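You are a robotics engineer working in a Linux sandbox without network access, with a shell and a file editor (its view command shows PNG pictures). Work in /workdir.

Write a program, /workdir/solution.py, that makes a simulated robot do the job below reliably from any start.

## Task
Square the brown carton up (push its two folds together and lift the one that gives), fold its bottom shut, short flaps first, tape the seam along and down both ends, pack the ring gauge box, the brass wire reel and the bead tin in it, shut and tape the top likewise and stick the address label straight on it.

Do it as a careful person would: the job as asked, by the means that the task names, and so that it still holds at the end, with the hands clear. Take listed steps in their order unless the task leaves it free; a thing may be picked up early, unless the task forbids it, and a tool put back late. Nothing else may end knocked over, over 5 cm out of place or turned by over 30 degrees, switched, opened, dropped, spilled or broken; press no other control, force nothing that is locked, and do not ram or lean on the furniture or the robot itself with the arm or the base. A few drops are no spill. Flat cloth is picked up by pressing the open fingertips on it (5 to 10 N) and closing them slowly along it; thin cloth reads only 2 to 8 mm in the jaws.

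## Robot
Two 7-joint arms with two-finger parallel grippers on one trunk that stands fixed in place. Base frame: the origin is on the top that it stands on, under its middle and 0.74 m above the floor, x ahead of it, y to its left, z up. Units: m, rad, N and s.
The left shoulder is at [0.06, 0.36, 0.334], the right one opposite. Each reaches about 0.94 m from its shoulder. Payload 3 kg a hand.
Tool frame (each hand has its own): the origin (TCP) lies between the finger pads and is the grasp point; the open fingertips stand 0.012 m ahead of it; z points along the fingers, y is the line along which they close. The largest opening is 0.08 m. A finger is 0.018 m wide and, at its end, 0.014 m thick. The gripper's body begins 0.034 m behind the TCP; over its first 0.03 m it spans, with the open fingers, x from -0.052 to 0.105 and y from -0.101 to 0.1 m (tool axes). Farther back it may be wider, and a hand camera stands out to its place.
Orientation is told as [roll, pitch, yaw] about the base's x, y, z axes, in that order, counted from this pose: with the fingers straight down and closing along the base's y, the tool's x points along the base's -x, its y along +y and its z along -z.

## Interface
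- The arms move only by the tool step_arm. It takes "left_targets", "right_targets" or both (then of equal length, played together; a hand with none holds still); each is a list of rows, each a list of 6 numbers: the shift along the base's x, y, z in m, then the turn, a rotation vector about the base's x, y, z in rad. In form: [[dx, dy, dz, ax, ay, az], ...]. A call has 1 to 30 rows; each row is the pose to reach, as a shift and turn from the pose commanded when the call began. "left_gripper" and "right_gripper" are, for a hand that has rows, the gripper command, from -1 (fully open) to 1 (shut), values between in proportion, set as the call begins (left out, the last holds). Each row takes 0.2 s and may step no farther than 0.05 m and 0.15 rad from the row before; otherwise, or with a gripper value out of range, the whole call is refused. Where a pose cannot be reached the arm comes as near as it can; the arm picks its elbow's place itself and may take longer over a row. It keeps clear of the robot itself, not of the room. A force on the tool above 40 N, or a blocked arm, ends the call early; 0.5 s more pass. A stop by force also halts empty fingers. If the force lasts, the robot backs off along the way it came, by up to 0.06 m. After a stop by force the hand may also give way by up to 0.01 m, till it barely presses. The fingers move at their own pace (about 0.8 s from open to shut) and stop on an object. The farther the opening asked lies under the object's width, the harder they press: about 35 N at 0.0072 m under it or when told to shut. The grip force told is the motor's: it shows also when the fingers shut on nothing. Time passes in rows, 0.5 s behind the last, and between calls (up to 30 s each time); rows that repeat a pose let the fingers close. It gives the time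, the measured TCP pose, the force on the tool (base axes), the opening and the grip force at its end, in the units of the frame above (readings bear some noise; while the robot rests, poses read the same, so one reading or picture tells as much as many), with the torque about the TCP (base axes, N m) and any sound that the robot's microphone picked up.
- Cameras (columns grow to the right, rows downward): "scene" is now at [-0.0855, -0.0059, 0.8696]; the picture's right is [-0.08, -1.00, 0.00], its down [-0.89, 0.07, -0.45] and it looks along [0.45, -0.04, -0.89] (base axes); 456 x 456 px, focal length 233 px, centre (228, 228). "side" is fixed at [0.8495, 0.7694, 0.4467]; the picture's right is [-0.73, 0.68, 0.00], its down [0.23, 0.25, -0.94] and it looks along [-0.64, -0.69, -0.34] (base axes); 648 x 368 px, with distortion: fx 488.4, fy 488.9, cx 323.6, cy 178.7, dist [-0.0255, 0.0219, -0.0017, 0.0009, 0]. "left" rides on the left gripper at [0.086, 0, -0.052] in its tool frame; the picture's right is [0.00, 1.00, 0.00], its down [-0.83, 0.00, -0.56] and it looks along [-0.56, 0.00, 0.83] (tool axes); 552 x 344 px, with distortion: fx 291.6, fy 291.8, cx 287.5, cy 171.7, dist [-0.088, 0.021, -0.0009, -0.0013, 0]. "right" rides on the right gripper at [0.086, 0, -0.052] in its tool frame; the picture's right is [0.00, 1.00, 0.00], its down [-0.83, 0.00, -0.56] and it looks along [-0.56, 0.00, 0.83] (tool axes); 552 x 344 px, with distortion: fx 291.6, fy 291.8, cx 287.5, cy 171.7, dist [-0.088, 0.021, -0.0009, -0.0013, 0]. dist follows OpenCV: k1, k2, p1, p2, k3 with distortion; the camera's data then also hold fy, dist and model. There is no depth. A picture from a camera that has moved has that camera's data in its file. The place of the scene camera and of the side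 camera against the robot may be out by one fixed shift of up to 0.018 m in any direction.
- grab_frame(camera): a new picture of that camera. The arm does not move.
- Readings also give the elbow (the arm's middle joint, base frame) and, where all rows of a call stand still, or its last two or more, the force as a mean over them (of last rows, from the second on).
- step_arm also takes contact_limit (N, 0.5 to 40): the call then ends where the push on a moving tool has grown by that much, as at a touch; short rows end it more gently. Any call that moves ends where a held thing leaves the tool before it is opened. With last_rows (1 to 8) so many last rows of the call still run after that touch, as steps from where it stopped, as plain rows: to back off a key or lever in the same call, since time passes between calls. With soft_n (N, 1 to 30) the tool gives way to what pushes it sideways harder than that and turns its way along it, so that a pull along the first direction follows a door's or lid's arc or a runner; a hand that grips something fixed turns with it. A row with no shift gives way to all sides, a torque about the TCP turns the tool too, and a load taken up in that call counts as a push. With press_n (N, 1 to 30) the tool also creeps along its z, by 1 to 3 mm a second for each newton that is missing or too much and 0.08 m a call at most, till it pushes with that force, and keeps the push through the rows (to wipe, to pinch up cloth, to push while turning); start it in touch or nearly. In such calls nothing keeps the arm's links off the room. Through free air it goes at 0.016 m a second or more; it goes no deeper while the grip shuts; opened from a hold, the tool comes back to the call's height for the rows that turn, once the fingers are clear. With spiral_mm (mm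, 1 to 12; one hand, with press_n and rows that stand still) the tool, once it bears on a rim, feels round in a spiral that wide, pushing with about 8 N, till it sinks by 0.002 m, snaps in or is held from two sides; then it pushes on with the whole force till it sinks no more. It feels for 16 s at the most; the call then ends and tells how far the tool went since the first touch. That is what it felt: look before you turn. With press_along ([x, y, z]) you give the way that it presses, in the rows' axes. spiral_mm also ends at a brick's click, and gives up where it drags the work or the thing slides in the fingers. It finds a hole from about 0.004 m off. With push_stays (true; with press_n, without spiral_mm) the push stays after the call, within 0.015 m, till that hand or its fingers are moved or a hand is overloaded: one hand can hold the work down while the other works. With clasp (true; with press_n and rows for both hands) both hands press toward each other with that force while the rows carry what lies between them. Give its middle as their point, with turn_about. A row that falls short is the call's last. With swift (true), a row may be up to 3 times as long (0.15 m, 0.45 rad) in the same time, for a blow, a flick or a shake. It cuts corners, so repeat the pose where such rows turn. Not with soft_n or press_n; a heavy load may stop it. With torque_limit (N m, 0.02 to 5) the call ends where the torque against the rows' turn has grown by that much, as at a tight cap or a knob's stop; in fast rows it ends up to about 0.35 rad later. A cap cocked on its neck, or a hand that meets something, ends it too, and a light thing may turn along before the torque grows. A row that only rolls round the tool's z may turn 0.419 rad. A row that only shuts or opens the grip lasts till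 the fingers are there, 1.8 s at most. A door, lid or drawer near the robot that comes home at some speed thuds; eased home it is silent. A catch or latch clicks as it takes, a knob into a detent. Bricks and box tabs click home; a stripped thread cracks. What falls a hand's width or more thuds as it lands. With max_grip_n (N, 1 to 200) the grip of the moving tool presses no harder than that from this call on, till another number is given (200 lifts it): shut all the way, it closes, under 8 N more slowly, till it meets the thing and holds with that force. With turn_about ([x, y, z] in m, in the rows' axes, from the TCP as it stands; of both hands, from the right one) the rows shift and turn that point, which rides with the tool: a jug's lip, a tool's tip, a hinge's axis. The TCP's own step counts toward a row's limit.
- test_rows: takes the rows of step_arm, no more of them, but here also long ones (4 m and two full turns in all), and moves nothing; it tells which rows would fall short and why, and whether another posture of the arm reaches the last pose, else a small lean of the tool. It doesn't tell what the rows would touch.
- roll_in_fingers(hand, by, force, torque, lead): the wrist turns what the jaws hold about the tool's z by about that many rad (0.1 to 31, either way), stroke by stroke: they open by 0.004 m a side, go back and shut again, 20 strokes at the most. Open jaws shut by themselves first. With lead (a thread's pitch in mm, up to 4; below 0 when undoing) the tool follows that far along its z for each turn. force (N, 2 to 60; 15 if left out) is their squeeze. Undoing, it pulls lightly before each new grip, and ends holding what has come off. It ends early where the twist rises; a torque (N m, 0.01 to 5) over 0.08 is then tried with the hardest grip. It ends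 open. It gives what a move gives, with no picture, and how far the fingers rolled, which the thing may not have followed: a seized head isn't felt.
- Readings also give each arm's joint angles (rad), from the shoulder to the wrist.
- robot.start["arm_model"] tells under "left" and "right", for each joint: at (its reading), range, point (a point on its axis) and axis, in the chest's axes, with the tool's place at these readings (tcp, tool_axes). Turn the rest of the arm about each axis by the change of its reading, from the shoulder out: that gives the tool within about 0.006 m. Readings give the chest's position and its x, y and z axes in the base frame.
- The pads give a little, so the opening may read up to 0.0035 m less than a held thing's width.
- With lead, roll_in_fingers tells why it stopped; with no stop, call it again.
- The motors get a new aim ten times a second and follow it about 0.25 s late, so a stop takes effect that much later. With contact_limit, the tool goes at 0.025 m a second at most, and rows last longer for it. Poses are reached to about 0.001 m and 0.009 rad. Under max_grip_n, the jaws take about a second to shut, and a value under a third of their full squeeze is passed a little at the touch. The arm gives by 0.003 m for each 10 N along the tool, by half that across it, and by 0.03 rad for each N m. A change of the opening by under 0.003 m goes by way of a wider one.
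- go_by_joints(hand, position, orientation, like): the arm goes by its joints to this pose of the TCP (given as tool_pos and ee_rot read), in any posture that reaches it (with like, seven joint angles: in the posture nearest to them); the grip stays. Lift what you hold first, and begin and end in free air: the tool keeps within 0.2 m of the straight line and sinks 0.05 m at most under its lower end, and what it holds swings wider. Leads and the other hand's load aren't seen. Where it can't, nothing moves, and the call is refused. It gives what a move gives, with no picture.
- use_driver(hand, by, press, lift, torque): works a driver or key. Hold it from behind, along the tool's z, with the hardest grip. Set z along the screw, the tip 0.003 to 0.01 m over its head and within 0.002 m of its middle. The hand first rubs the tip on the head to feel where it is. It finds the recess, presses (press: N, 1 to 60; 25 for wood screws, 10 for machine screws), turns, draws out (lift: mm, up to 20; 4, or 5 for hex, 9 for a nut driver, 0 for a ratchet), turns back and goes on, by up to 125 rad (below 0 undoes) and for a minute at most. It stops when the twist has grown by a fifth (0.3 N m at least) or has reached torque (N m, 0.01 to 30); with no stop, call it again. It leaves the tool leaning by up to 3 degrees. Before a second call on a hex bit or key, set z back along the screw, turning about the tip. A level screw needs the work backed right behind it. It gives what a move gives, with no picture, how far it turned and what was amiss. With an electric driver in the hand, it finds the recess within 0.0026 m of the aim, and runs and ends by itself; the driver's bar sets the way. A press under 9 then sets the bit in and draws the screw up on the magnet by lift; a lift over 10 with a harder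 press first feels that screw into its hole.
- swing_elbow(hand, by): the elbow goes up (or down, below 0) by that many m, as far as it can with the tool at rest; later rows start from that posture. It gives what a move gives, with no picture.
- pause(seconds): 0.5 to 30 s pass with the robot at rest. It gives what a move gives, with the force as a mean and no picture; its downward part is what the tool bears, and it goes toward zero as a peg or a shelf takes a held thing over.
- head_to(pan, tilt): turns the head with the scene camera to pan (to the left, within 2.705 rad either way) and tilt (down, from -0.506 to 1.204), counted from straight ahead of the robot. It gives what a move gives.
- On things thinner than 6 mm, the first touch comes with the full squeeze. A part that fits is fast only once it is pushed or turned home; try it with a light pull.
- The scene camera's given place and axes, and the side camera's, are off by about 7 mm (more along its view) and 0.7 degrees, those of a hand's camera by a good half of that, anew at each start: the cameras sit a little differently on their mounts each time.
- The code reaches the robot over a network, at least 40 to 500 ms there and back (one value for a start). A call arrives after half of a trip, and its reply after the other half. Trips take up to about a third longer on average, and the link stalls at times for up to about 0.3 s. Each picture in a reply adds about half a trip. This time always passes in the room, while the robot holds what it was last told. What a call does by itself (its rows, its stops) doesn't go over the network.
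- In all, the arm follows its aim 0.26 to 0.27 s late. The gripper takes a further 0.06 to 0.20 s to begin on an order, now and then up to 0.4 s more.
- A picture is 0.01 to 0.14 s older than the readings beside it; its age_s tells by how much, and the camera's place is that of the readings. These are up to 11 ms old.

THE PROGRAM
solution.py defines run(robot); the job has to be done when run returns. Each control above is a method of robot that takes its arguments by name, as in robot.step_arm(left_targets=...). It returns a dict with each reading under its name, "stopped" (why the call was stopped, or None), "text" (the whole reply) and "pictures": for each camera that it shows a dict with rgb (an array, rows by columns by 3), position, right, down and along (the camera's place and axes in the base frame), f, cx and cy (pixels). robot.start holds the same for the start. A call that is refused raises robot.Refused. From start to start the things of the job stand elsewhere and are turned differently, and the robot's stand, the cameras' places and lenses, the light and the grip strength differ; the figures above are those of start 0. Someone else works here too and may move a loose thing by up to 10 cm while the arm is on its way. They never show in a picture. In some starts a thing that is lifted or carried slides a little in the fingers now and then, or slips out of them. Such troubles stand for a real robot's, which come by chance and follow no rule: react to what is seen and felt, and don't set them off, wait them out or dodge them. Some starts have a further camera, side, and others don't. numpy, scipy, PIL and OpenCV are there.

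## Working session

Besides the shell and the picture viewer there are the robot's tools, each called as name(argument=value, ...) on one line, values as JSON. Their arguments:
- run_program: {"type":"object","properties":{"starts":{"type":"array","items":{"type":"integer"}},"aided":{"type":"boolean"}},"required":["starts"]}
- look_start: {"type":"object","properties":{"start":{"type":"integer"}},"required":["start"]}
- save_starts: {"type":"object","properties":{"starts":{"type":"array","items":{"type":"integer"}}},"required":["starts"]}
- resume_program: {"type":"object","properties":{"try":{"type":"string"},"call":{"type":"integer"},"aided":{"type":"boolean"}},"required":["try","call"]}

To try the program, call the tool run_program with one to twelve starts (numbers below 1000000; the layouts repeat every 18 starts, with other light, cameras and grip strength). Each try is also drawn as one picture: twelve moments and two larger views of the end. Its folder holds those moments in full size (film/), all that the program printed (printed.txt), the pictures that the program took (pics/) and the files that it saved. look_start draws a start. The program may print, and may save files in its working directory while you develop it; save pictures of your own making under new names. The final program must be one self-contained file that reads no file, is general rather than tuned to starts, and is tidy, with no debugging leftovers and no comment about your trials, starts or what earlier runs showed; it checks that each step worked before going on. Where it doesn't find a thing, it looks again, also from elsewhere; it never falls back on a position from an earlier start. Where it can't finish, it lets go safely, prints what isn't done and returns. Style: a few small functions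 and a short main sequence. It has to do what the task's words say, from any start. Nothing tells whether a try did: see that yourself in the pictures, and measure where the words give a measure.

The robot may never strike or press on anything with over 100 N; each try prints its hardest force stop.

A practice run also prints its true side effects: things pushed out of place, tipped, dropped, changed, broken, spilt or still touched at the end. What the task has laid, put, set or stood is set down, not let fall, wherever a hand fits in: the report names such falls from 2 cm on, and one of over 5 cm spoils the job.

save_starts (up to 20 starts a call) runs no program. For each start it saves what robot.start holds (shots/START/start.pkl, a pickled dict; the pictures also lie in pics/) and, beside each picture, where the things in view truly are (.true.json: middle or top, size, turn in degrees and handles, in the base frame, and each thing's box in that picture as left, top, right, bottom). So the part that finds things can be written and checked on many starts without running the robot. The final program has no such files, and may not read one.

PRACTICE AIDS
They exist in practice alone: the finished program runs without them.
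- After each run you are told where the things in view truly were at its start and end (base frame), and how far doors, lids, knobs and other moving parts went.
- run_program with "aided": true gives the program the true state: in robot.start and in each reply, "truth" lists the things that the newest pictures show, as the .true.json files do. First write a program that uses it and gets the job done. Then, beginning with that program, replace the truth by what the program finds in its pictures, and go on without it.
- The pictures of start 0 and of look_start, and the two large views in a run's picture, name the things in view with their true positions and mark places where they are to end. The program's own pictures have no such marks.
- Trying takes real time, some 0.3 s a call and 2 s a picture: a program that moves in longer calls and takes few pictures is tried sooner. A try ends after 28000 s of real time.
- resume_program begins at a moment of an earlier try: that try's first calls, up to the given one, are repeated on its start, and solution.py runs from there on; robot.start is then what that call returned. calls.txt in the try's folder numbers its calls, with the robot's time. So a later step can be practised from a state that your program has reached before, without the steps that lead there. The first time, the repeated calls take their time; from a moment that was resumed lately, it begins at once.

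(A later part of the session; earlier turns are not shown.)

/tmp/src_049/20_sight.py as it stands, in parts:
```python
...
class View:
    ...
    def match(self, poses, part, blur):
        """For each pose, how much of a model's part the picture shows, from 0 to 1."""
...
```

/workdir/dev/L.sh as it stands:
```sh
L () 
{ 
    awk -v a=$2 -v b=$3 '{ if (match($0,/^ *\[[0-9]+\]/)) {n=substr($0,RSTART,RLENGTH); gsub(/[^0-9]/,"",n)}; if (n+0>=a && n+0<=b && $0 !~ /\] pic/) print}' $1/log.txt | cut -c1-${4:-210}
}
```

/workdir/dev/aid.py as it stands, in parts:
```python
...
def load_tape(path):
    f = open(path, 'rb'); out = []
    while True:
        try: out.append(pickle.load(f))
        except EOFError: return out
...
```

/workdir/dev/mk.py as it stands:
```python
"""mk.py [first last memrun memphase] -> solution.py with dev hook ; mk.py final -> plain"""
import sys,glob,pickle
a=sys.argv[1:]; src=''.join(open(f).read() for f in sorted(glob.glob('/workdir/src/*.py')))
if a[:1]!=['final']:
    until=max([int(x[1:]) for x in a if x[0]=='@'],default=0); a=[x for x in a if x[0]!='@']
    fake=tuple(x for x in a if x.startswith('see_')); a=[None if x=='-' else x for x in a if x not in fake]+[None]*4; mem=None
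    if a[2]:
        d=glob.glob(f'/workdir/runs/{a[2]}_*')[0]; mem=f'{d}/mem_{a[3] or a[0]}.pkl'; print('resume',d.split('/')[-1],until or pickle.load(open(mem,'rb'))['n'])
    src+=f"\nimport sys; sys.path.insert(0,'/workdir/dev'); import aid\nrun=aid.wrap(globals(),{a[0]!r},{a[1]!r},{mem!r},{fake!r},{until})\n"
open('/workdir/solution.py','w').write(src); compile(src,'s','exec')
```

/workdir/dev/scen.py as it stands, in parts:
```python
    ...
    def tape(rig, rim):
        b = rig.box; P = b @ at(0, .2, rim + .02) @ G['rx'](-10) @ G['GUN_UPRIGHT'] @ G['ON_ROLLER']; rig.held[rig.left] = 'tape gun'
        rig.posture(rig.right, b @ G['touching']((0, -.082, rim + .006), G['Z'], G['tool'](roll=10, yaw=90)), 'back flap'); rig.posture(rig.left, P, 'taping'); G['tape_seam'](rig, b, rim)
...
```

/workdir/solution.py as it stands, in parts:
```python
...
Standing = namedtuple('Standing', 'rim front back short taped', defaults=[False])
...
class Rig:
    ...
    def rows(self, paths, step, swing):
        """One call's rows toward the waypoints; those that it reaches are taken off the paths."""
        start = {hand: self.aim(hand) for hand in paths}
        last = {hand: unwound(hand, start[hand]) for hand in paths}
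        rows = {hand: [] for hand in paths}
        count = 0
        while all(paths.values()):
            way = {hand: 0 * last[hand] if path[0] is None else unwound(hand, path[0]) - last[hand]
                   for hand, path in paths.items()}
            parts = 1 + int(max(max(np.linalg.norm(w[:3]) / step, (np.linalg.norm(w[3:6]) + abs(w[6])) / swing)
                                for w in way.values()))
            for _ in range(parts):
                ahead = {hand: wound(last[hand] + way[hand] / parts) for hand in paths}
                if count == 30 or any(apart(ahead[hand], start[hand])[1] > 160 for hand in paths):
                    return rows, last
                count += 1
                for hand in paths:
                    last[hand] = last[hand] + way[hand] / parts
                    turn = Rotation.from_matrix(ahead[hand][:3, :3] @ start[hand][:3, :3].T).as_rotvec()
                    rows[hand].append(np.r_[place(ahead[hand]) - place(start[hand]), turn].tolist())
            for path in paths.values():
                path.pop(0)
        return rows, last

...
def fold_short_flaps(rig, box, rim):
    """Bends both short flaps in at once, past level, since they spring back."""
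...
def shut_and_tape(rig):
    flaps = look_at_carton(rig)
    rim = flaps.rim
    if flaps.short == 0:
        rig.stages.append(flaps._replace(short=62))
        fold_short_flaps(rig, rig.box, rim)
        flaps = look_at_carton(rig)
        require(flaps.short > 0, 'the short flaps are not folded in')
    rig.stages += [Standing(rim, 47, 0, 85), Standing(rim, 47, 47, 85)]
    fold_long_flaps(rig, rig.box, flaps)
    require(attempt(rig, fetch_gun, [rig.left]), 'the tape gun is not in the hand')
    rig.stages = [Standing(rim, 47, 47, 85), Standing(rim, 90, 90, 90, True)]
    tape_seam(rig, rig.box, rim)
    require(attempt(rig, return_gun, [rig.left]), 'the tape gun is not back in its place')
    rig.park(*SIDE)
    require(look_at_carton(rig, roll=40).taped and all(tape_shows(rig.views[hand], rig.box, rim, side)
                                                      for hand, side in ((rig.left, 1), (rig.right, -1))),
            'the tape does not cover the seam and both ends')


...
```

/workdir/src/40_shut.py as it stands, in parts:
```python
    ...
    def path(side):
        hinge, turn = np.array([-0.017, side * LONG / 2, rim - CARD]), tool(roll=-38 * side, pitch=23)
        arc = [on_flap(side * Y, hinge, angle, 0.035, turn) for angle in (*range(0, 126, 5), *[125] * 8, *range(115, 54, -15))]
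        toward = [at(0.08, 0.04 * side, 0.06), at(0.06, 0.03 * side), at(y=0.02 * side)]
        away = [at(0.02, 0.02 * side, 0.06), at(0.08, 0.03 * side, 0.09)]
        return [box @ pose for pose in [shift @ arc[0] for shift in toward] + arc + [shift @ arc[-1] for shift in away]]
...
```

```bash
cd /workdir/runs; . ../dev/L.sh; L 056_start121 52 92 230
```

```text
[52] st22 R p=[0.4201 0.039 0.2353] F=[0.5 -0.3 -0.8] T=[0.0 0.0 -0.0] o=0.0301 q=[0.3 0.7 0.3 1.6 0.9 2.0 -0.9]  
[53] go0 R p=[0.4202 0.0414 0.1959] F=[-1.0 -0.1 0.1] T=[-0.0 0.0 0.0] o=0.0301 q=[0.6 0.8 -0.2 1.6 1.1 2.1 -1.0]  
[54] st6 R p=[0.3731 0.0573 0.1559] F=[0.4 0.1 0.0] T=[-0.0 0.0 0.0] o=0.0301 q=[0.7 0.8 -0.1 1.7 1.1 2.0 -1.1]  
[55] st5 R p=[0.3728 0.0572 0.1556] F=[0.4 -0.7 0.9] T=[0.1 -0.0 0.0] o=0.0033 q=[0.7 0.8 -0.1 1.7 1.1 2.0 -1.1]  
[56] st30 R p=[0.1512 0.1019 0.2533] F=[-0.3 -0.2 -1.5] T=[-0.0 0.1 -0.0] o=0.0031 q=[1.1 -0.2 0.3 2.6 0.1 0.6 -0.1]  
[57] st6 R p=[0.1501 0.1023 0.246] F=[-0.8 0.1 0.4] T=[-0.0 0.0 -0.0] o=0.0031 q=[1.1 -0.2 0.3 2.6 0.1 0.6 -0.0] stopped in row 6 (right hand): changed by as much as was asked 
[58] st5 R p=[0.1499 0.1011 0.2458] F=[-0.5 0.1 0.3] T=[0.0 -0.0 0.0] o=0.0302 q=[1.1 -0.2 0.3 2.6 0.1 0.6 -0.0]  
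[59] st2 R p=[0.1488 0.0928 0.304] F=[-0.1 -0.8 0.4] T=[-0.0 0.0 0.0] o=0.0302 q=[1.1 -0.3 0.3 2.5 0.1 0.7 -0.1]  
[60] st15 L p=[0.4807 0.3603 0.3297] F=[0.4 -0.1 0.4] T=[0.0 0.0 0.0] o=0.0794 q=[-0.0 -0.4 0.0 2.5 0.0 1.0 -0.0]  
[60] st15 R p=[0.477 -0.3613 0.3299] F=[0.8 -0.6 0.2] T=[0.0 -0.0 0.0] o=0.0797 q=[0.3 -0.4 -0.3 2.5 -0.1 1.1 0.1]  
[61] go0 R p=[0.4797 -0.3599 0.3301] F=[-0.3 0.4 0.6] T=[-0.0 0.0 0.0] o=0.0797 q=[-0.1 -0.4 0.1 2.5 0.0 1.0 -0.0]  
-- look_at_carton
[62] st11 L p=[0.3862 0.2469 0.3219] F=[-0.6 0.9 -0.1] T=[-0.0 0.0 0.0] o=0.0794 q=[0.1 0.1 0.0 2.1 0.4 2.0 -0.3]  
[62] st11 R p=[0.3464 -0.002 0.3283] F=[-0.4 -0.4 0.4] T=[-0.0 -0.0 -0.0] o=0.0797 q=[0.3 0.0 0.3 2.1 0.8 1.6 0.0]  
   fit recognise  [0.1913, 0.1555, 0.0] yaw -12.5 shear -6.3 score 0.39
   fit recognise  [0.2324, 0.1356, 0.0] yaw -12.2 shear 1.0 score 0.61
   [65] look_at_carton backb=0 backW=91 frontb=0 frontt=0 leftb=0 leftt=0 leftW=89 rightb=0 rightt=-0 rightW=89 tin/-18 ([0.31, 0.116, 0.127], 78.0, 90) ([0.235, 0.132, 0.171], 78.0)
== shut
-- look_at_carton
[66] st1 L p=[0.3852 0.2485 0.3205] F=[-0.3 0.4 -0.1] T=[0.0 -0.0 0.0] o=0.0794 q=[0.1 0.1 0.0 2.1 0.4 2.0 -0.3]  
[66] st1 R p=[0.3426 -0.003 0.3313] F=[-0.1 0.1 0.0] T=[0.0 0.0 -0.0] o=0.0797 q=[0.3 0.0 0.3 2.2 0.8 1.6 0.0]  
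   fit recognise  [0.2323, 0.1358, 0.0] yaw -12.0 shear 0.9 score 0.61
   [69] look_at_carton backb=0 backW=91 frontb=0 frontt=0 leftb=0 leftt=0 leftW=89 rightb=0 rightt=-0 rightW=89 tin/-18 ([0.31, 0.116, 0.127], 78.0, 90) ([0.235, 0.132, 0.171], 78.0)
-- fold_short_flaps
[70] st30 L p=[0.2256 0.2078 0.2029] F=[1.1 0.2 9.5] T=[-0.2 0.0 0.0] o=0.0 q=[0.2 -0.6 0.1 3.0 0.7 1.3 -0.5]  
[70] st30 R p=[0.1975 0.0706 0.2045] F=[0.2 -2.0 2.6] T=[-0.1 0.0 -0.0] o=0.0 q=[0.6 -0.2 0.7 2.7 1.6 0.6 -0.1]  
[71] st25 L p=[0.2326 0.21 0.1932] F=[-0.5 2.4 5.7] T=[-0.1 -0.0 -0.0] o=0.0 q=[0.2 -0.5 0.1 3.0 0.7 1.2 -0.6] stopped in row 8 (right hand): passed its limit at 48 N 
[71] st25 R p=[0.1999 0.0702 0.1924] F=[-1.9 -1.7 3.3] T=[-0.0 -0.1 -0.1] o=0.0 q=[0.6 -0.1 0.7 2.7 1.5 0.5 -0.0] stopped in row 8 (right hand): passed its limit at 48 N 
!! [71] shut_and_tape: a move was stopped in row 8 (right hand): the force on the tool passed its limit at 48 N (the readings are from after the stop); the commanded pose is now 
-- let_go
[72] st5 R p=[0.1994 0.0706 0.1935] F=[0.3 2.9 2.4] T=[-0.0 -0.0 0.0] o=0.0156 q=[0.6 -0.1 0.7 2.7 1.5 0.5 -0.0]  
[73] st9 R p=[0.2127 0.0446 0.3] F=[1.2 -0.7 -0.3] T=[-0.0 -0.0 0.0] o=0.016 q=[0.5 -0.5 0.5 2.7 1.2 0.8 0.3]  
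[74] st5 L p=[0.2315 0.2094 0.1914] F=[0.3 0.7 0.3] T=[-0.0 0.0 0.0] o=0.0161 q=[0.2 -0.5 0.1 3.0 0.7 1.2 -0.6]  
[75] st9 L p=[0.2563 0.2351 0.3002] F=[0.1 0.0 0.7] T=[0.0 0.0 0.0] o=0.0161 q=[0.1 -0.7 -0.0 2.8 0.5 1.6 -0.4]  
[76] st13 R p=[0.4789 -0.3606 0.3302] F=[0.5 0.4 0.2] T=[0.0 -0.0 0.0] o=0.08 q=[-0.1 -0.4 0.1 2.5 0.1 1.1 -0.0]  
[77] st9 L p=[0.4806 0.359 0.3296] F=[-0.3 -0.4 -0.1] T=[-0.0 0.0 0.0] o=0.08 q=[-0.2 -0.4 0.2 2.5 0.1 1.1 -0.1]  
-- look_at_carton
[78] st11 L p=[0.3811 0.2479 0.3211] F=[-0.4 0.4 0.3] T=[0.0 -0.0 0.0] o=0.08 q=[-0.1 0.0 0.2 2.2 0.4 2.0 -0.2]  
[78] st11 R p=[0.3402 -0.0028 0.3301] F=[0.2 0.6 0.3] T=[-0.0 -0.0 -0.0] o=0.08 q=[0.2 0.0 0.3 2.2 0.8 1.6 0.0]  
   fit recognise  [0.2352, 0.0839, 0.0] yaw -8.9 shear 1.2 score 0.50
   fit recognise  [0.2341, 0.0778, 0.0] yaw -9.1 shear -3.0 score 0.57
   [81] look_at_carton backb=-0 backW=93 frontb=0 frontt=2 leftb=52 leftt=0 leftW=87 rightb=24 rightt=-0 rightW=87 tin/-18 ([0.313, 0.063, 0.127], 81.0, 90) ([0.237, 0.076, 0.171], 81.0)
-- fold_long_flaps
[82] st30 L p=[0.4241 0.1269 0.3294] F=[1.1 -0.7 -0.6] T=[-0.0 -0.0 -0.0] o=0.0501 q=[0.1 0.1 0.3 2.0 0.2 1.7 -2.5]  
[82] st30 R p=[0.2179 0.0732 0.2878] F=[0.7 -0.2 0.7] T=[0.0 -0.0 0.0] o=0.08 q=[0.3 -0.3 0.9 2.4 0.4 0.9 1.0]  
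[83] st3 L p=[0.4099 0.1045 0.3251] F=[0.3 0.2 -0.2] T=[0.0 0.0 -0.0] o=0.0501 q=[0.2 0.1 0.4 2.0 0.2 1.7 -2.8]  
[83] st3 R p=[0.1984 0.0836 0.2824] F=[0.6 0.4 -0.1] T=[-0.0 0.0 -0.0] o=0.08 q=[0.3 -0.4 1.0 2.4 0.2 0.9 1.2]  
[84] go0 L p=[0.4105 0.1056 0.3245] F=[0.0 0.1 0.4] T=[-0.0 -0.0 0.0] o=0.0501 q=[-0.8 0.8 1.6 2.0 -0.3 1.8 -2.3]  
[85] go0 R p=[0.1987 0.0827 0.2829] F=[-0.4 0.0 -0.2] T=[0.0 -0.0 0.0] o=0.08 q=[1.2 -0.2 0.1 2.4 -0.1 0.9 1.5]  
[86] st13 L p=[0.3515 0.1128 0.2436] F=[-0.9 -0.2 0.5] T=[-0.0 0.0 0.0] o=0.0501 q=[-0.9 0.8 1.6 2.3 -0.3 1.5 -2.2]  
[86] st13 R p=[0.1987 0.0863 0.1887] F=[-0.7 -1.1 13.5] T=[0.9 0.2 0.1] o=0.0792 q=[1.2 -0.0 0.1 2.5 -0.2 0.6 1.6]  
[87] st21 L p=[0.2847 0.1275 0.2181] F=[17.1 -2.4 8.7] T=[-0.3 0.0 0.5] o=0.0501 q=[-1.2 0.8 1.8 2.6 -0.4 1.3 -2.1]  
[88] st6 R p=[0.1911 0.0114 0.2783] F=[-0.2 0.3 -0.1] T=[-0.0 -0.0 -0.0] o=0.0801 q=[1.2 -0.4 0.1 2.7 -0.1 0.9 1.5]  
[89] st5 L p=[0.2729 0.127 0.1972] F=[0.3 -0.1 -0.2] T=[0.0 -0.0 0.0] o=0.0501 q=[-1.1 0.8 1.8 2.6 -0.4 1.3 -2.1]  
[90] st15 R p=[0.0961 0.0109 0.2971] F=[-0.5 0.1 -0.4] T=[-0.0 -0.0 -0.0] o=0.0162 q=[1.7 -0.6 -0.3 2.8 0.0 0.8 -0.0]  
[91] go0 R p=[0.098 0.0104 0.2965] F=[-0.2 0.1 0.6] T=[0.0 -0.1 -0.0] o=0.0162 q=[1.0 -0.6 0.4 2.8 0.6 0.9 -0.5]  
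[92] st8 L p=[0.273 0.1272 0.1506] F=[-0.6 -0.7 -0.2] T=[-0.0 -0.0 -0.0] o=0.0501 q=[-1.0 0.8 1.6 2.6 -0.5 1.1 -2.2]  
!! [92] shut_and_tape: the left hand finds nothing to press on
-- let_go
```

View /workdir/runs/056_start121/film.png

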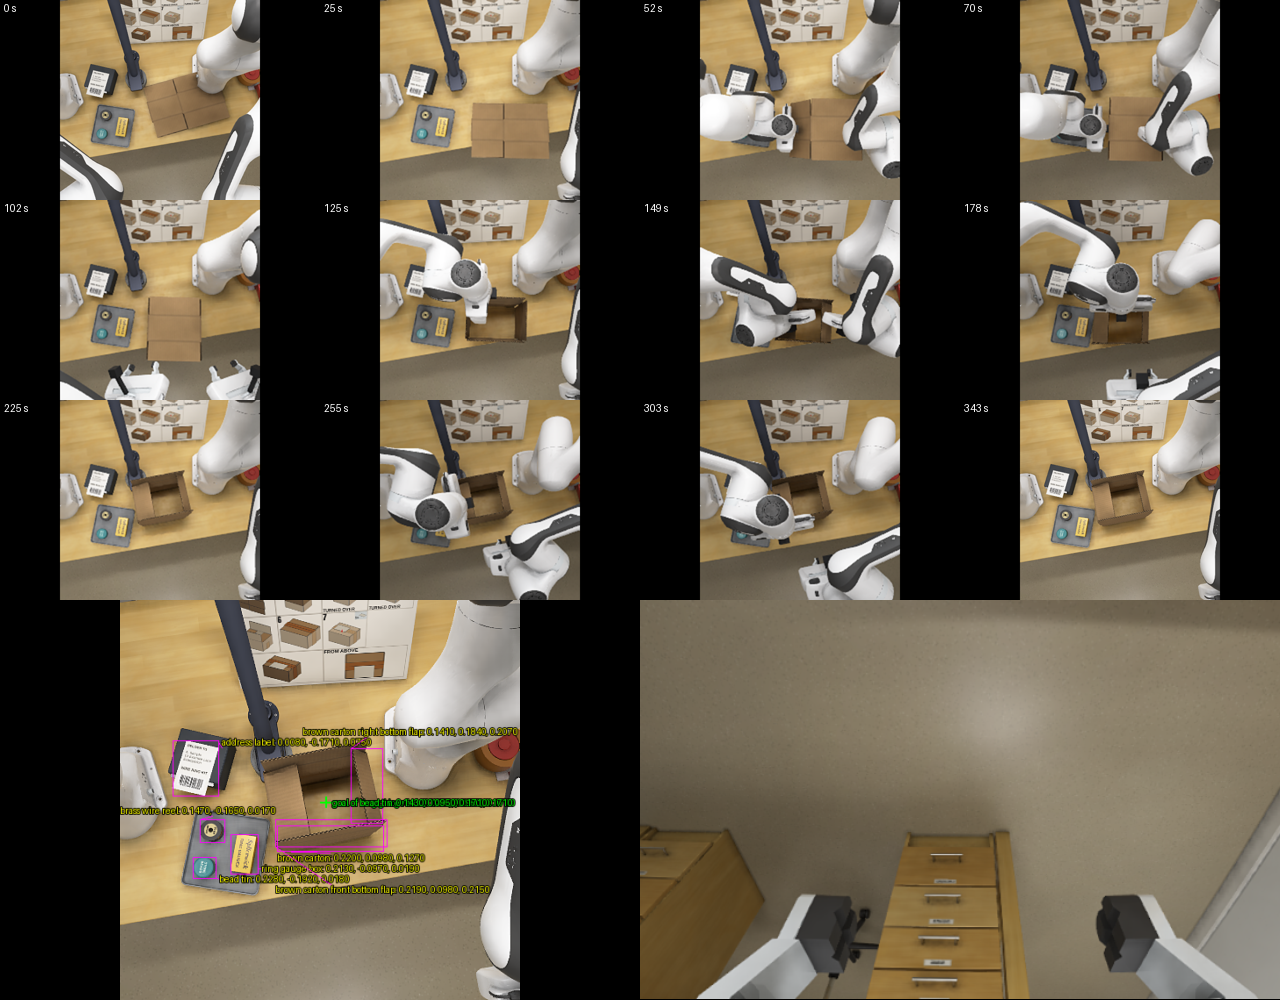

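```bash
cd /workdir/runs/056_start121; ls film | head -20; sed -n 68,75p calls.txt | cut -c1-200; python - <<'E'
import glob
from PIL import Image
fs=sorted(glob.glob('film/*'))
ims=[Image.open(f) for f in fs[5:8]]
print([i.size for i in ims])
ims=[i.crop((100,120,380,400)).resize((560,560),Image.LANCZOS) for i in ims]
m=Image.new('RGB',(1680,560)); [m.paste(i,(560*j,0)) for j,i in enumerate(ims)]; m.save('/tmp/m.png')
E
python - <<'E'
import pickle,sys
sys.path.insert(0,'/workdir/dev'); import aid
T=aid.load_tape('/workdir/runs/056_start121/tape.pkl')
for n,name,r in T:
    if n in (69,70): print(n,name,r['text'][:1500])
E
```

```text
00_0s.png
01_25s.png
02_52s.png
03_70s.png
04_102s.png
05_125s.png
06_149s.png
07_178s.png
08_225s.png
09_255s.png
10_303s.png
11_343s.png
68 139.7 s grab_frame
69 140.1 s grab_frame
70 146.8 s step_arm
71 148.8 s step_arm
72 151.1 s step_arm
73 153.5 s step_arm
74 155.3 s step_arm
75 157.7 s step_arm
[(640, 400), (640, 400), (640, 400)]
69 step_arm time: 146.8
left_tool_pos: [0.2256, 0.2078, 0.2029]
left_ee_rot: [-0.703, 0.312, -0.462]
left_contact_force: [1.1, 0.2, 9.5]
left_torque: [-0.19, 0.01, 0.03]
left_opening: 0.0
left_grasp_force: 27.2
left_joint angles: [0.178, -0.593, 0.094, 3.028, 0.71, 1.272, -0.52]
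left_elbow: [-0.0481, 0.3718, 0.6402]
right_tool_pos: [0.1975, 0.0706, 0.2045]
right_ee_rot: [0.696, 0.315, 0.042]
right_contact_force: [0.2, -2.0, 2.6]
right_torque: [-0.08, 0.01, -0.01]
right_opening: 0.0
right_grasp_force: 27.4
right_joint angles: [0.555, -0.175, 0.656, 2.676, 1.614, 0.579, -0.12]
right_elbow: [0.041, -0.3119, 0.6578]
left joints allow a turn about the tool's z of: [3.142, -2.967]
right joints allow a turn about the tool's z of: [2.094, -3.491]
chest position: [0.0001, -0.0001, 0.3339]
chest axes: [[1.0, 0.0, 0.0001], [0.0, 1.0, 0.0001], [-0.0001, -0.0001, 1.0]]
70 step_arm time: 148.8
left_tool_pos: [0.2326, 0.21, 0.1932]
left_ee_rot: [-0.716, 0.293, -0.462]
left_contact_force: [-0.5, 2.4, 5.7]
left_torque: [-0.12, -0.03, -0.02]
left_opening: 0.0
left_grasp_force: 27.1
left_joint angles: [0.176, -0.538, 0.08, 3.021, 0.723, 1.227, -0.571]
left_elbow: [-0.0285, 0.3685, 0.6481]
right_tool_pos: [0.1999, 0.0702, 0.1924]
right_ee_rot: [0.595, 0.264, 0.018]
right_contact_force: [-1.9, -1.7, 3.3]
right_torque: [-0.03, -0.12, -0.06]
right_opening: 0.0
right_grasp_force: 0.4
right_joint angles: [0.564, -0.131, 0.688, 2.66, 1.484, 0.475, -0.007]
right_elbow: [0.0515, -0.303, 0.6572]
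left joints allow a turn about the tool's z of: [3.142, -2.793]
right joints allow a turn about the tool's z of: [2.094, -3.491]
chest position: [0.0002, -0.0002, 0.3339]
chest axes: [[1.0, -0.0001, 0.0002], [0.0001, 1.0, 0.0002], [-0.0002, -0.0002, 1.0]]
stops so far: 1, the hardest at 48 N
stopped in row 8 (right hand): the force on the tool passed its limit at 48 N (the readings are from after the stop); the commanded pose is now the measured one
```

View /tmp/m.png

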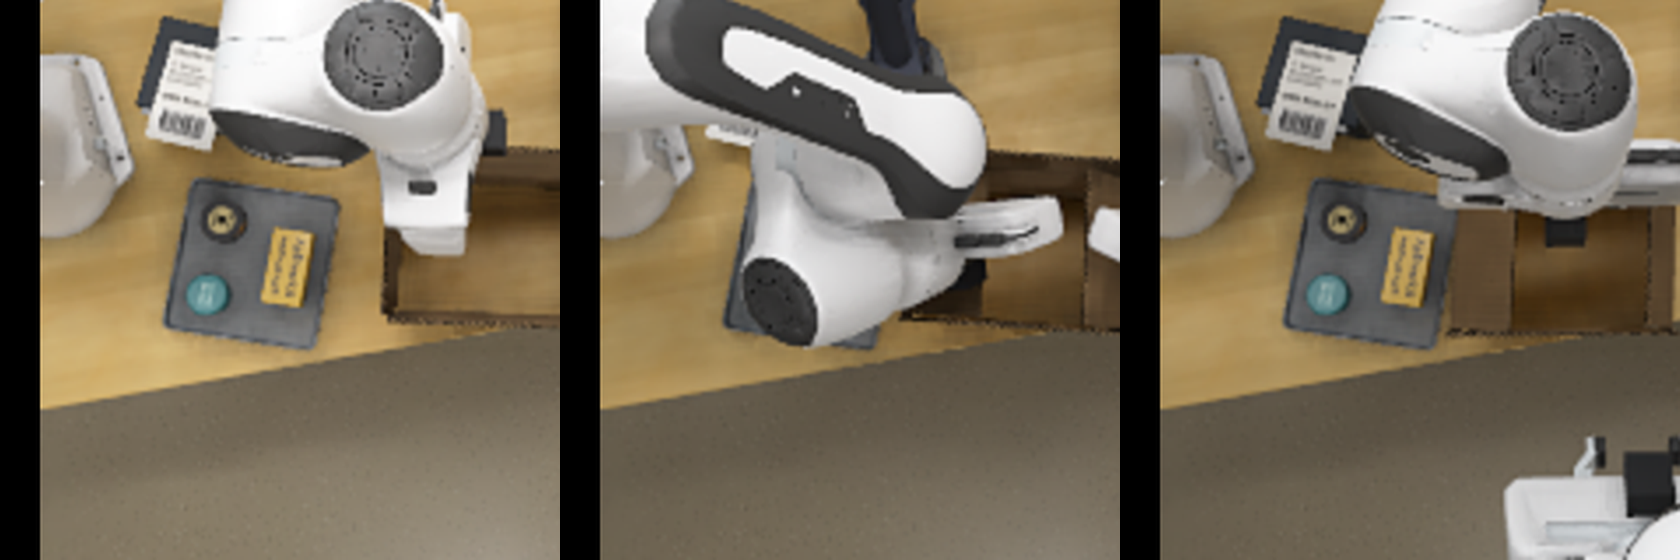

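```bash
cd /workdir; python dev/mk.py shut shut 056_start121 shut see_fold_short_flaps 2>&1 || true; ls runs/056_start121/*.pkl | grep mem; sed -i "s#glob.glob(f'/workdir/runs/{a\[2\]}_\*')\[0\]#glob.glob(f'/workdir/runs/{a[2]}*')[0]#" dev/mk.py; python dev/mk.py shut shut 056_start121 shut see_fold_short_flaps; python - <<'E'
s=open('/workdir/solution.py').read()
s=s.replace("if count == 30 or","if count == 4 or").replace("    rig.stages += [Standing(rim, 47, 0, 85), Standing(rim, 47, 47, 85)]","    return")
open('/workdir/solution.py','w').write(s)
E
```

```text
Traceback (most recent call last):
  File "/workdir/dev/mk.py", line 8, in <module>
    d=glob.glob(f'/workdir/runs/{a[2]}_*')[0]; mem=f'{d}/mem_{a[3] or a[0]}.pkl'; print('resume',d.split('/')[-1],until or pickle.load(open(mem,'rb'))['n'])
      ~~~~~~~~~~~~~~~~~~~~~~~~~~~~~~~~~~~~^^^
IndexError: list index out of range
runs/056_start121/mem_shut.pkl
runs/056_start121/mem_square.pkl
runs/056_start121/mem_stand.pkl
runs/056_start121/mem_survey.pkl
resume 056_start121 65
```

resume_program(try="056_start121", call=65, aided=true)

```text
start 121: the program ran to its end; ended at 167 s after 39 calls; force stops 0; side effects: none; picture: runs/057_start121/film.png
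truly, at the start (base frame, m): brown carton middle [0.153, 0.143, 0.002], turned 96.0 degrees; ring gauge box middle [0.213, -0.097, 0.019], turned -18.0 degrees; brown carton inside top [0.197, 0.148, 0.079], turned 96.0 degrees; brass wire reel middle [0.147, -0.165, 0.017], turned -18.0 degrees; bead tin middle [0.228, -0.192, 0.018], turned -18.0 degrees; address label middle [0.008, -0.171, 0.075], turned 67.0 degrees; picking tray middle [0.199, -0.14, 0.006], turned -18.0 degrees
truly, at the end (base frame, m): brown carton middle [0.309, 0.113, 0.127], turned 78.0 degrees; ring gauge box middle [0.213, -0.097, 0.019], turned -18.0 degrees; brown carton inside top [0.234, 0.13, 0.171], turned 78.0 degrees; brass wire reel middle [0.147, -0.165, 0.017], turned -18.0 degrees; bead tin middle [0.228, -0.192, 0.018], turned -18.0 degrees; address label middle [0.008, -0.171, 0.075], turned 67.0 degrees; brown carton front bottom flap middle [0.309, 0.113, 0.215], turned to 0.1 degrees (shut 90.0, open 0.0); brown carton right bottom flap middle [0.249, 0.204, 0.189], turned to 66.3 degrees (shut 90.0, open 0.0); brown carton left bottom flap middle [0.221, 0.062, 0.189], turned to 65.4 degrees (shut 90.0, open 0.0); brown carton right wall middle [0.258, 0.237, 0.127], turned to 87.4 degrees (shut 90.0, open 0.0); brown carton left wall middle [0.212, 0.029, 0.127], turned to 87.4 degrees (shut 90.0, open 0.0); brown carton back bottom flap middle [0.161, 0.153, 0.215], turned to 0.2 degrees (shut 90.0, open 0.0); brown carton right top flap middle [0.258, 0.237, 0.042], turned to -0.0 degrees (shut 90.0, open 0.0); brown carton back wall middle [0.161, 0.153, 0.127], turned to 92.6 degrees (shut 90.0, open 0.0); brown carton front top flap middle [0.309, 0.113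, 0.038], turned to 0.8 degrees (shut 90.0, open 0.0); brown carton left top flap middle [0.212, 0.029, 0.042], turned to 0.1 degrees (shut 90.0, open 0.0)
truly, parts that move: brown carton back bottom flap turns from 90 (shut) to 0 (open) degrees: 0 at the start, -2.2 to 0.2 on the way, 0.2 at the end; brown carton front bottom flap turns from 90 (shut) to 0 (open) degrees: 0 at the start, 0 to 0.1 on the way, 0.1 at the end; brown carton left bottom flap turns from 90 (shut) to 0 (open) degrees: 0 at the start, 0 to 118.2 on the way, 65.4 at the end; brown carton back wall turns from 90 (shut) to 0 (open) degrees: 178 at the start, 45 to 178 on the way, 92.6 at the end; brown carton left wall turns from 90 (shut) to 0 (open) degrees: 2 at the start, 2 to 135 on the way, 87.4 at the end; brown carton back top flap turns from 90 (shut) to 0 (open) degrees: 0 at the start, -0.5 to 1.1 on the way, 1 at the end; brown carton left top flap turns from 90 (shut) to 0 (open) degrees: 0 at the start, 0 to 0.1 on the way, 0.1 at the end; brown carton front top flap turns from 90 (shut) to 0 (open) degrees: 0 at the start, 0 to 0.8 on the way, 0.8 at the end
shut@65 == end at call 102
   [104] final backb=0 backW=93 frontb=0 frontt=1 leftb=65 leftt=0 leftW=87 rightb=66 rightt=-0 rightW=87 tin/-18 ([0.309, 0.113, 0.127], 78.0, 90) ([0.234, 0.13, 0.171], 78.0)
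```

```bash
cd /workdir/runs; . ../dev/L.sh; L 057_start121 69 102 400 | sed -E 's/T=\[[^]]*\] o=[0-9.]* q=\[[^]]*\]//; s/back[a-zW]*=-?[0-9]* //g; s/front[a-zW]*=-?[0-9]* //g; s/ tin.*90\)//' | paste - - - | cut -c1-260; grep -l -i "someone\|was moved" */printed.txt 2>/dev/null | head
```

```text
   [69] look_at_carton leftb=0 leftt=0 leftW=89 rightb=0 rightt=-0 rightW=89 ([0.235, 0.132, 0.171], 78.0)	-- fold_short_flaps	[70] st4 L p=[0.3544 0.2701 0.2947] F=[0.6 0.1 0.3]   
[70] st4 R p=[0.2977 -0.0238 0.3046] F=[-0.7 0.1 -1.3]   	      leftb=0 leftt=0 leftW=89 rightb=0 rightt=-0 rightW=89 ([0.235, 0.132, 0.171], 78.0)	[72] st4 L p=[0.3261 0.288 0.2701] F=[-0.4 0.3 0.3]   
[72] st4 R p=[0.255 -0.0409 0.2696] F=[-0.9 1.0 -0.1]   	      leftb=0 leftt=0 leftW=89 rightb=0 rightt=-0 rightW=89 ([0.235, 0.132, 0.171], 78.0)	[74] st4 L p=[0.2419 0.2893 0.2104] F=[0.0 -0.4 -0.1]   
[74] st4 R p=[0.1824 -0.0056 0.2105] F=[-1.1 -0.7 -0.6]   	      leftb=0 leftt=0 leftW=89 rightb=0 rightt=-0 rightW=89 ([0.235, 0.132, 0.171], 78.0)	[76] st4 L p=[0.2396 0.257 0.2115] F=[1.1 4.2 -0.2]   
[76] st4 R p=[0.1867 0.0215 0.211] F=[-1.5 -4.9 -0.8]   	      leftb=10 leftt=0 leftW=89 rightb=10 rightt=-0 rightW=89 ([0.236, 0.132, 0.171], 77.0)	[78] st4 L p=[0.2355 0.2472 0.2077] F=[1.4 7.2 0.4]   
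[78] st4 R p=[0.1892 0.0324 0.2073] F=[0.0 -6.4 3.2]   	      leftb=29 leftt=0 leftW=88 rightb=27 rightt=-0 rightW=88 ([0.235, 0.132, 0.171], 78.0)	[80] st4 L p=[0.231 0.2226 0.2115] F=[0.6 4.8 0.7]   
[80] st4 R p=[0.1953 0.0573 0.2117] F=[-1.7 -4.9 1.9]   	      leftb=52 leftt=0 leftW=88 rightb=52 rightt=-0 rightW=88 ([0.235, 0.131, 0.171], 77.0)	[82] st4 L p=[0.2273 0.2109 0.2071] F=[1.0 4.8 3.8]   
[82] st4 R p=[0.1965 0.0715 0.2079] F=[-2.1 -5.9 3.0]   	      leftb=68 leftt=0 leftW=88 rightb=67 rightt=-0 rightW=88 ([0.234, 0.131, 0.171], 77.0)	[84] st4 L p=[0.2281 0.2074 0.1954] F=[0.4 3.6 6.0]   
[84] st4 R p=[0.1991 0.0742 0.1942] F=[-2.3 -2.8 4.0]   	      leftb=89 leftt=0 leftW=88 rightb=88 rightt=-0 rightW=88 ([0.235, 0.13, 0.171], 77.0)	[86] st4 L p=[0.2273 0.208 0.183] F=[0.2 1.1 4.4]   
[86] st4 R p=[0.1978 0.0728 0.1839] F=[1.1 3.2 4.4]   	      leftb=105 leftt=0 leftW=88 rightb=107 rightt=-0 rightW=88 ([0.234, 0.13, 0.171], 77.0)	[88] st4 L p=[0.2291 0.2105 0.1769] F=[-1.2 -2.5 3.6]   
[88] st4 R p=[0.1997 0.0702 0.1753] F=[-0.4 1.9 3.6]   	      leftb=118 leftt=0 leftW=87 rightb=117 rightt=-0 rightW=87 ([0.236, 0.13, 0.171], 78.0)	[90] st4 L p=[0.2295 0.2108 0.1762] F=[-1.9 0.1 4.5]   
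[90] st4 R p=[0.1999 0.0708 0.1763] F=[0.8 -0.1 3.0]   	      leftb=117 leftt=0 leftW=87 rightb=119 rightt=-0 rightW=87 ([0.236, 0.13, 0.171], 78.0)	[92] st4 L p=[0.2274 0.2066 0.19] F=[0.8 0.3 3.8]   
[92] st4 R p=[0.1977 0.0741 0.1922] F=[1.0 0.0 2.3]   	      leftb=93 leftt=0 leftW=88 rightb=97 rightt=-0 rightW=88 ([0.234, 0.13, 0.171], 77.0)	[94] st4 L p=[0.243 0.231 0.2432] F=[0.0 0.1 -0.6]   
[94] st4 R p=[0.2024 0.0477 0.2398] F=[0.2 -0.3 -0.2]   	      leftb=65 leftt=0 leftW=87 rightb=66 rightt=-0 rightW=87 ([0.234, 0.13, 0.171], 78.0)	[96] st3 L p=[0.3119 0.2329 0.2987] F=[-0.6 1.3 -0.1]   
[96] st3 R p=[0.2674 0.0116 0.2991] F=[0.2 -0.1 0.3]   	      leftb=65 leftt=0 leftW=87 rightb=66 rightt=-0 rightW=87 ([0.234, 0.13, 0.171], 78.0)	-- look_at_carton
[98] st4 L p=[0.3494 0.2435 0.31] F=[1.0 0.5 -0.4]   	[98] st4 R p=[0.3057 0.0037 0.3152] F=[0.4 -1.1 -0.3]   	[99] st4 L p=[0.3839 0.249 0.3212] F=[-0.1 0.3 0.6]   
[99] st4 R p=[0.3423 -0.0042 0.3321] F=[-0.8 -0.2 0.4]   	   fit recognise  [0.2315, 0.1313, 0.0] yaw -12.3 shear -4.1 score 0.49	   fit recognise  [0.2324, 0.1357, 0.0] yaw -12.3 shear -0.6 score 0.63
   [102] look_at_carton leftb=65 leftt=0 leftW=87 rightb=66 rightt=-0 rightW=87 ([0.234, 0.13, 0.171], 78.0)		
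```

```bash
cd /workdir; python dev/mk.py shut shut 056_start121 shut see_fold_short_flaps; python - <<'E'
s=open('/workdir/solution.py').read()
s=s.replace("if count == 30 or","if count == 16 or").replace("        fold_short_flaps(rig, rig.box, rim)\n","        fold_short_flaps(rig, rig.box, rim)\n        return\n")
open('/workdir/solution.py','w').write(s)
E
```

```text
resume 056_start121 65
```

resume_program(try="056_start121", call=70, aided=true)

```text
start 121: the program ran to its end; ended at 165 s after 14 calls; force stops 0; side effects: none; picture: runs/058_start121/film.png
truly, at the start (base frame, m): brown carton middle [0.153, 0.143, 0.002], turned 96.0 degrees; ring gauge box middle [0.213, -0.097, 0.019], turned -18.0 degrees; brown carton inside top [0.197, 0.148, 0.079], turned 96.0 degrees; brass wire reel middle [0.147, -0.165, 0.017], turned -18.0 degrees; bead tin middle [0.228, -0.192, 0.018], turned -18.0 degrees; address label middle [0.008, -0.171, 0.075], turned 67.0 degrees; picking tray middle [0.199, -0.14, 0.006], turned -18.0 degrees
truly, at the end (base frame, m): brown carton middle [0.342, 0.042, 0.122], turned 85.0 degrees; ring gauge box middle [0.211, -0.102, 0.019], turned -17.0 degrees; brown carton inside top [0.267, 0.048, 0.169], turned 85.0 degrees; brass wire reel middle [0.146, -0.171, 0.017], turned -17.0 degrees; bead tin middle [0.228, -0.196, 0.018], turned -17.0 degrees; address label middle [0.008, -0.171, 0.075], turned 67.0 degrees; brown carton left bottom flap middle [0.264, -0.022, 0.19], turned to 60.3 degrees (shut 90.0, open 0.0); brown carton right bottom flap middle [0.272, 0.124, 0.188], turned to 64.1 degrees (shut 90.0, open 0.0); brown carton front bottom flap middle [0.346, 0.042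, 0.211], turned to -1.5 degrees (shut 90.0, open 0.0); brown carton left wall middle [0.257, -0.055, 0.125], turned to 87.3 degrees (shut 90.0, open 0.0); brown carton right wall middle [0.274, 0.158, 0.124], turned to 87.3 degrees (shut 90.0, open 0.0); brown carton back bottom flap middle [0.192, 0.061, 0.216], turned to -1.4 degrees (shut 90.0, open 0.0); brown carton back wall middle [0.19, 0.061, 0.127], turned to 92.7 degrees (shut 90.0, open 0.0); brown carton left top flap middle [0.255, -0.054, 0.04], turned to 1.1 degrees (shut 90.0, open 0.0); brown carton right top flap middle [0.272, 0.158, 0.039], turned to 0.3 degrees (shut 90.0, open 0.0); brown carton front top flap middle [0.339, 0.042, 0.033], turned to 1.4 degrees (shut 90.0, open 0.0)
truly, parts that move: brown carton front bottom flap turns from 90 (shut) to 0 (open) degrees: 0.1 at the start, -1.5 to 0.1 on the way, -1.5 at the end; brown carton right bottom flap turns from 90 (shut) to 0 (open) degrees: 0 at the start, 0 to 85.8 on the way, 64.1 at the end; brown carton left bottom flap turns from 90 (shut) to 0 (open) degrees: 0.3 at the start, 0.3 to 86.1 on the way, 60.3 at the end; brown carton right wall turns from 90 (shut) to 0 (open) degrees: 89.1 at the start, 85.6 to 90.2 on the way, 87.3 at the end; brown carton left wall turns from 90 (shut) to 0 (open) degrees: 89.1 at the start, 85.6 to 90.2 on the way, 87.3 at the end; brown carton back bottom flap turns from 90 (shut) to 0 (open) degrees: 0.2 at the start, -1.4 to 0.2 on the way, -1.4 at the end; brown carton right top flap turns from 90 (shut) to 0 (open) degrees: -0 at the start, -0 to 0.4 on the way, 0.3 at the end; brown carton back wall turns from 90 (shut) to 0 (open) degrees: 90.9 at the start, 89.8 to 94.4 on the way, 92.7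 at the end
shut@65 == end at call 77
   [79] final backb=-1 backW=93 frontb=-2 frontt=1 leftb=60 leftt=1 leftW=87 rightb=64 rightt=0 rightW=87 tin/-17 ([0.342, 0.042, 0.122], 85.0, 88) ([0.267, 0.048, 0.169], 85.0)
```

```bash
cd /workdir/runs; . ../dev/L.sh; L 058_start121 60 102 400 | sed -E 's/T=\[[^]]*\] o=[0-9.]* q=\[[^]]*\]//; s/back[a-zW]*=-?[0-9]* //g; s/front[a-zW]*=-?[0-9]* //g; s/ tin.*90\)//' | cut -c1-160; cat 058_start121/printed.txt | head; ls 056_start121 | grep -v pkl; ls 058_start121/film
```

```text
[66] st8 L p=[0.3825 0.2501 0.3212] F=[-0.1 0.4 -0.3]   
[66] st8 R p=[0.3419 -0.0046 0.332] F=[-0.4 0.2 0.2]   
   fit recognise  [0.2623, 0.0578, 0.0] yaw -5.9 shear -5.7 score 0.47
   [69] look_at_carton leftb=41 leftt=0 leftW=86 rightb=17 rightt=0 rightW=86 tin/-18 ([0.34, 0.05, 0.124], 85.0, 88) ([0.265, 0.058, 0.171], 85.0)
-- fold_short_flaps
[70] st16 L p=[0.2563 0.1751 0.208] F=[-1.0 0.9 0.8]   
[70] st16 R p=[0.2305 -0.0552 0.2081] F=[-0.3 -0.2 0.9]   
      leftb=40 leftt=1 leftW=86 rightb=18 rightt=0 rightW=86 tin/-18 ([0.341, 0.043, 0.122], 85.0, 88) ([0.266, 0.049, 0.169], 85.0)
[72] st16 L p=[0.2495 0.1274 0.1937] F=[0.5 2.0 8.0]   
[72] st16 R p=[0.2337 -0.0057 0.195] F=[-2.5 0.4 6.8]   
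      leftb=86 leftt=2 leftW=87 rightb=86 rightt=0 rightW=87 tin/-17 ([0.342, 0.041, 0.122], 85.0, 88) ([0.267, 0.048, 0.169], 85.0)
[74] st16 L p=[0.2483 0.1292 0.2001] F=[-0.6 0.3 1.5]   
[74] st16 R p=[0.2349 -0.0107 0.1988] F=[0.4 0.2 1.9]   
      leftb=82 leftt=1 leftW=87 rightb=77 rightt=0 rightW=87 tin/-17 ([0.342, 0.041, 0.122], 85.0, 88) ([0.267, 0.047, 0.169], 85.0)
[76] st6 L p=[0.334 0.1644 0.3011] F=[0.0 0.1 -1.5]   
[76] st6 R p=[0.3111 -0.0631 0.3] F=[-0.2 0.0 0.5]   
      leftb=60 leftt=1 leftW=87 rightb=64 rightt=0 rightW=87 tin/-17 ([0.342, 0.042, 0.122], 85.0, 88) ([0.267, 0.048, 0.169], 85.0)
   [79] final leftb=60 leftt=1 leftW=87 rightb=64 rightt=0 rightW=87 tin/-17 ([0.342, 0.042, 0.122], 85.0, 88) ([0.267, 0.048, 0.169], 85.0)
shut@65 == end at call 77
   [79] final backb=-1 backW=93 frontb=-2 frontt=1 leftb=60 leftt=1 leftW=87 rightb=64 rightt=0 rightW=87 tin/-17 ([0.342, 0.042, 0.122], 85.0, 88) ([0.267, 0.048, 0.169], 85.0)
calls.txt
film
film.png
log.txt
pics
printed.txt
solution.py
00_138s.png
01_147s.png
02_147s.png
03_150s.png
04_154s.png
05_158s.png
06_158s.png
07_162s.png
08_164s.png
09_165s.png
10_165s.png
11_165s.png
```

View /workdir/runs/058_start121/film.png

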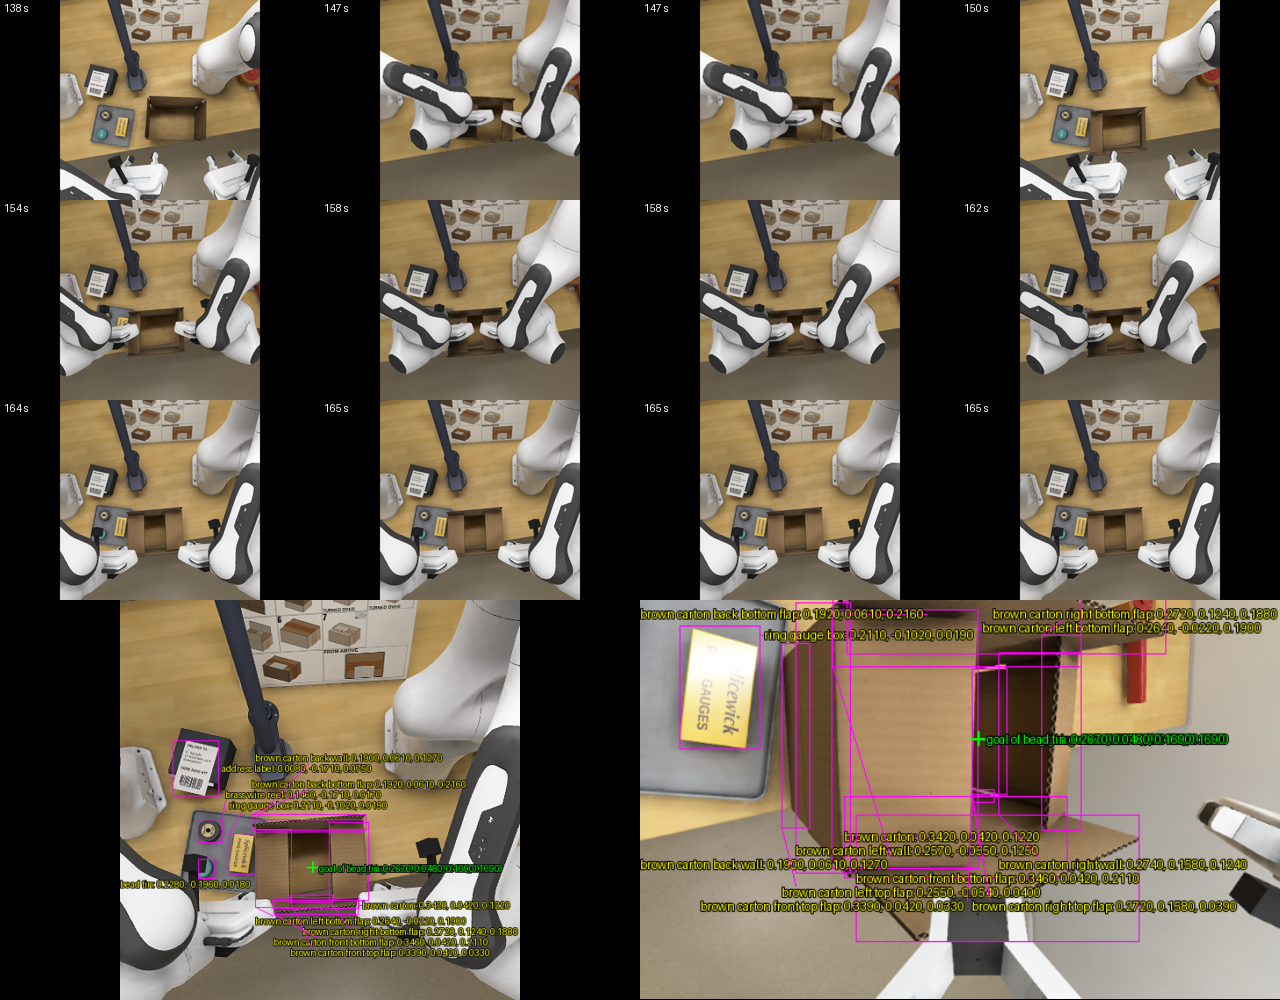

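```bash
cd /workdir/runs; python - <<'E'
import glob,re,numpy as np
for f in sorted(glob.glob('0[45]*/log.txt')):
    last={}; out=[]
    for l in open(f):
        m=re.match(r'\s+fit (glance|stays|best_place) ([a-z ]+?) \[([^]]*)\] yaw (\S+) shear \S+ score (\S+)',l)
        if m and float(m[5])>.45:
            p=np.array(eval(m[3])); n=m[2]
            if n in last and np.linalg.norm(p-last[n])>.018 and n not in('flat carton',) and m[1]!='best_place': out.append(f'{n.split()[-1]}:{m[1]}:{np.linalg.norm(p-last[n]):.3f}')
            if m[1]!='best_place': last[n]=p
    if out: print(f[:14],out)
E
```

```text
(no output)
```

```bash
cd /workdir/runs; python - <<'E'
import glob,re,numpy as np
for f in sorted(glob.glob('0[45]*/log.txt')):
    out=[]
    for l in open(f):
        m=re.match(r'\s+fit (glance|best_place) flat carton \[([^]]*)\] yaw (\S+) shear \S+ score (\S+)',l)
        if m and float(m[4])>.5: out.append(np.round(eval(m[2])[:2],2).tolist())
    o=[p for i,p in enumerate(out) if i==0 or np.abs(np.subtract(p,out[i-1])).max()>.015]
    if len(o)>2: print(f[:14],o)
E
```

```text
043_start65/lo [[0.1, 0.07], [0.24, 0.04], [0.26, 0.04]]
044_start65/lo [[0.1, 0.07], [0.24, 0.04], [0.26, 0.04]]
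050_start13/lo [[0.15, 0.15], [0.26, 0.14], [0.27, 0.11], [0.27, 0.13]]
050_start7/log [[0.25, 0.14], [0.28, 0.14], [0.28, 0.14]]
056_start119/l [[0.15, 0.15], [0.23, 0.28], [0.27, 0.14], [0.31, 0.29]]
056_start121/l [[0.15, 0.15], [0.27, 0.14], [0.29, 0.29]]
```

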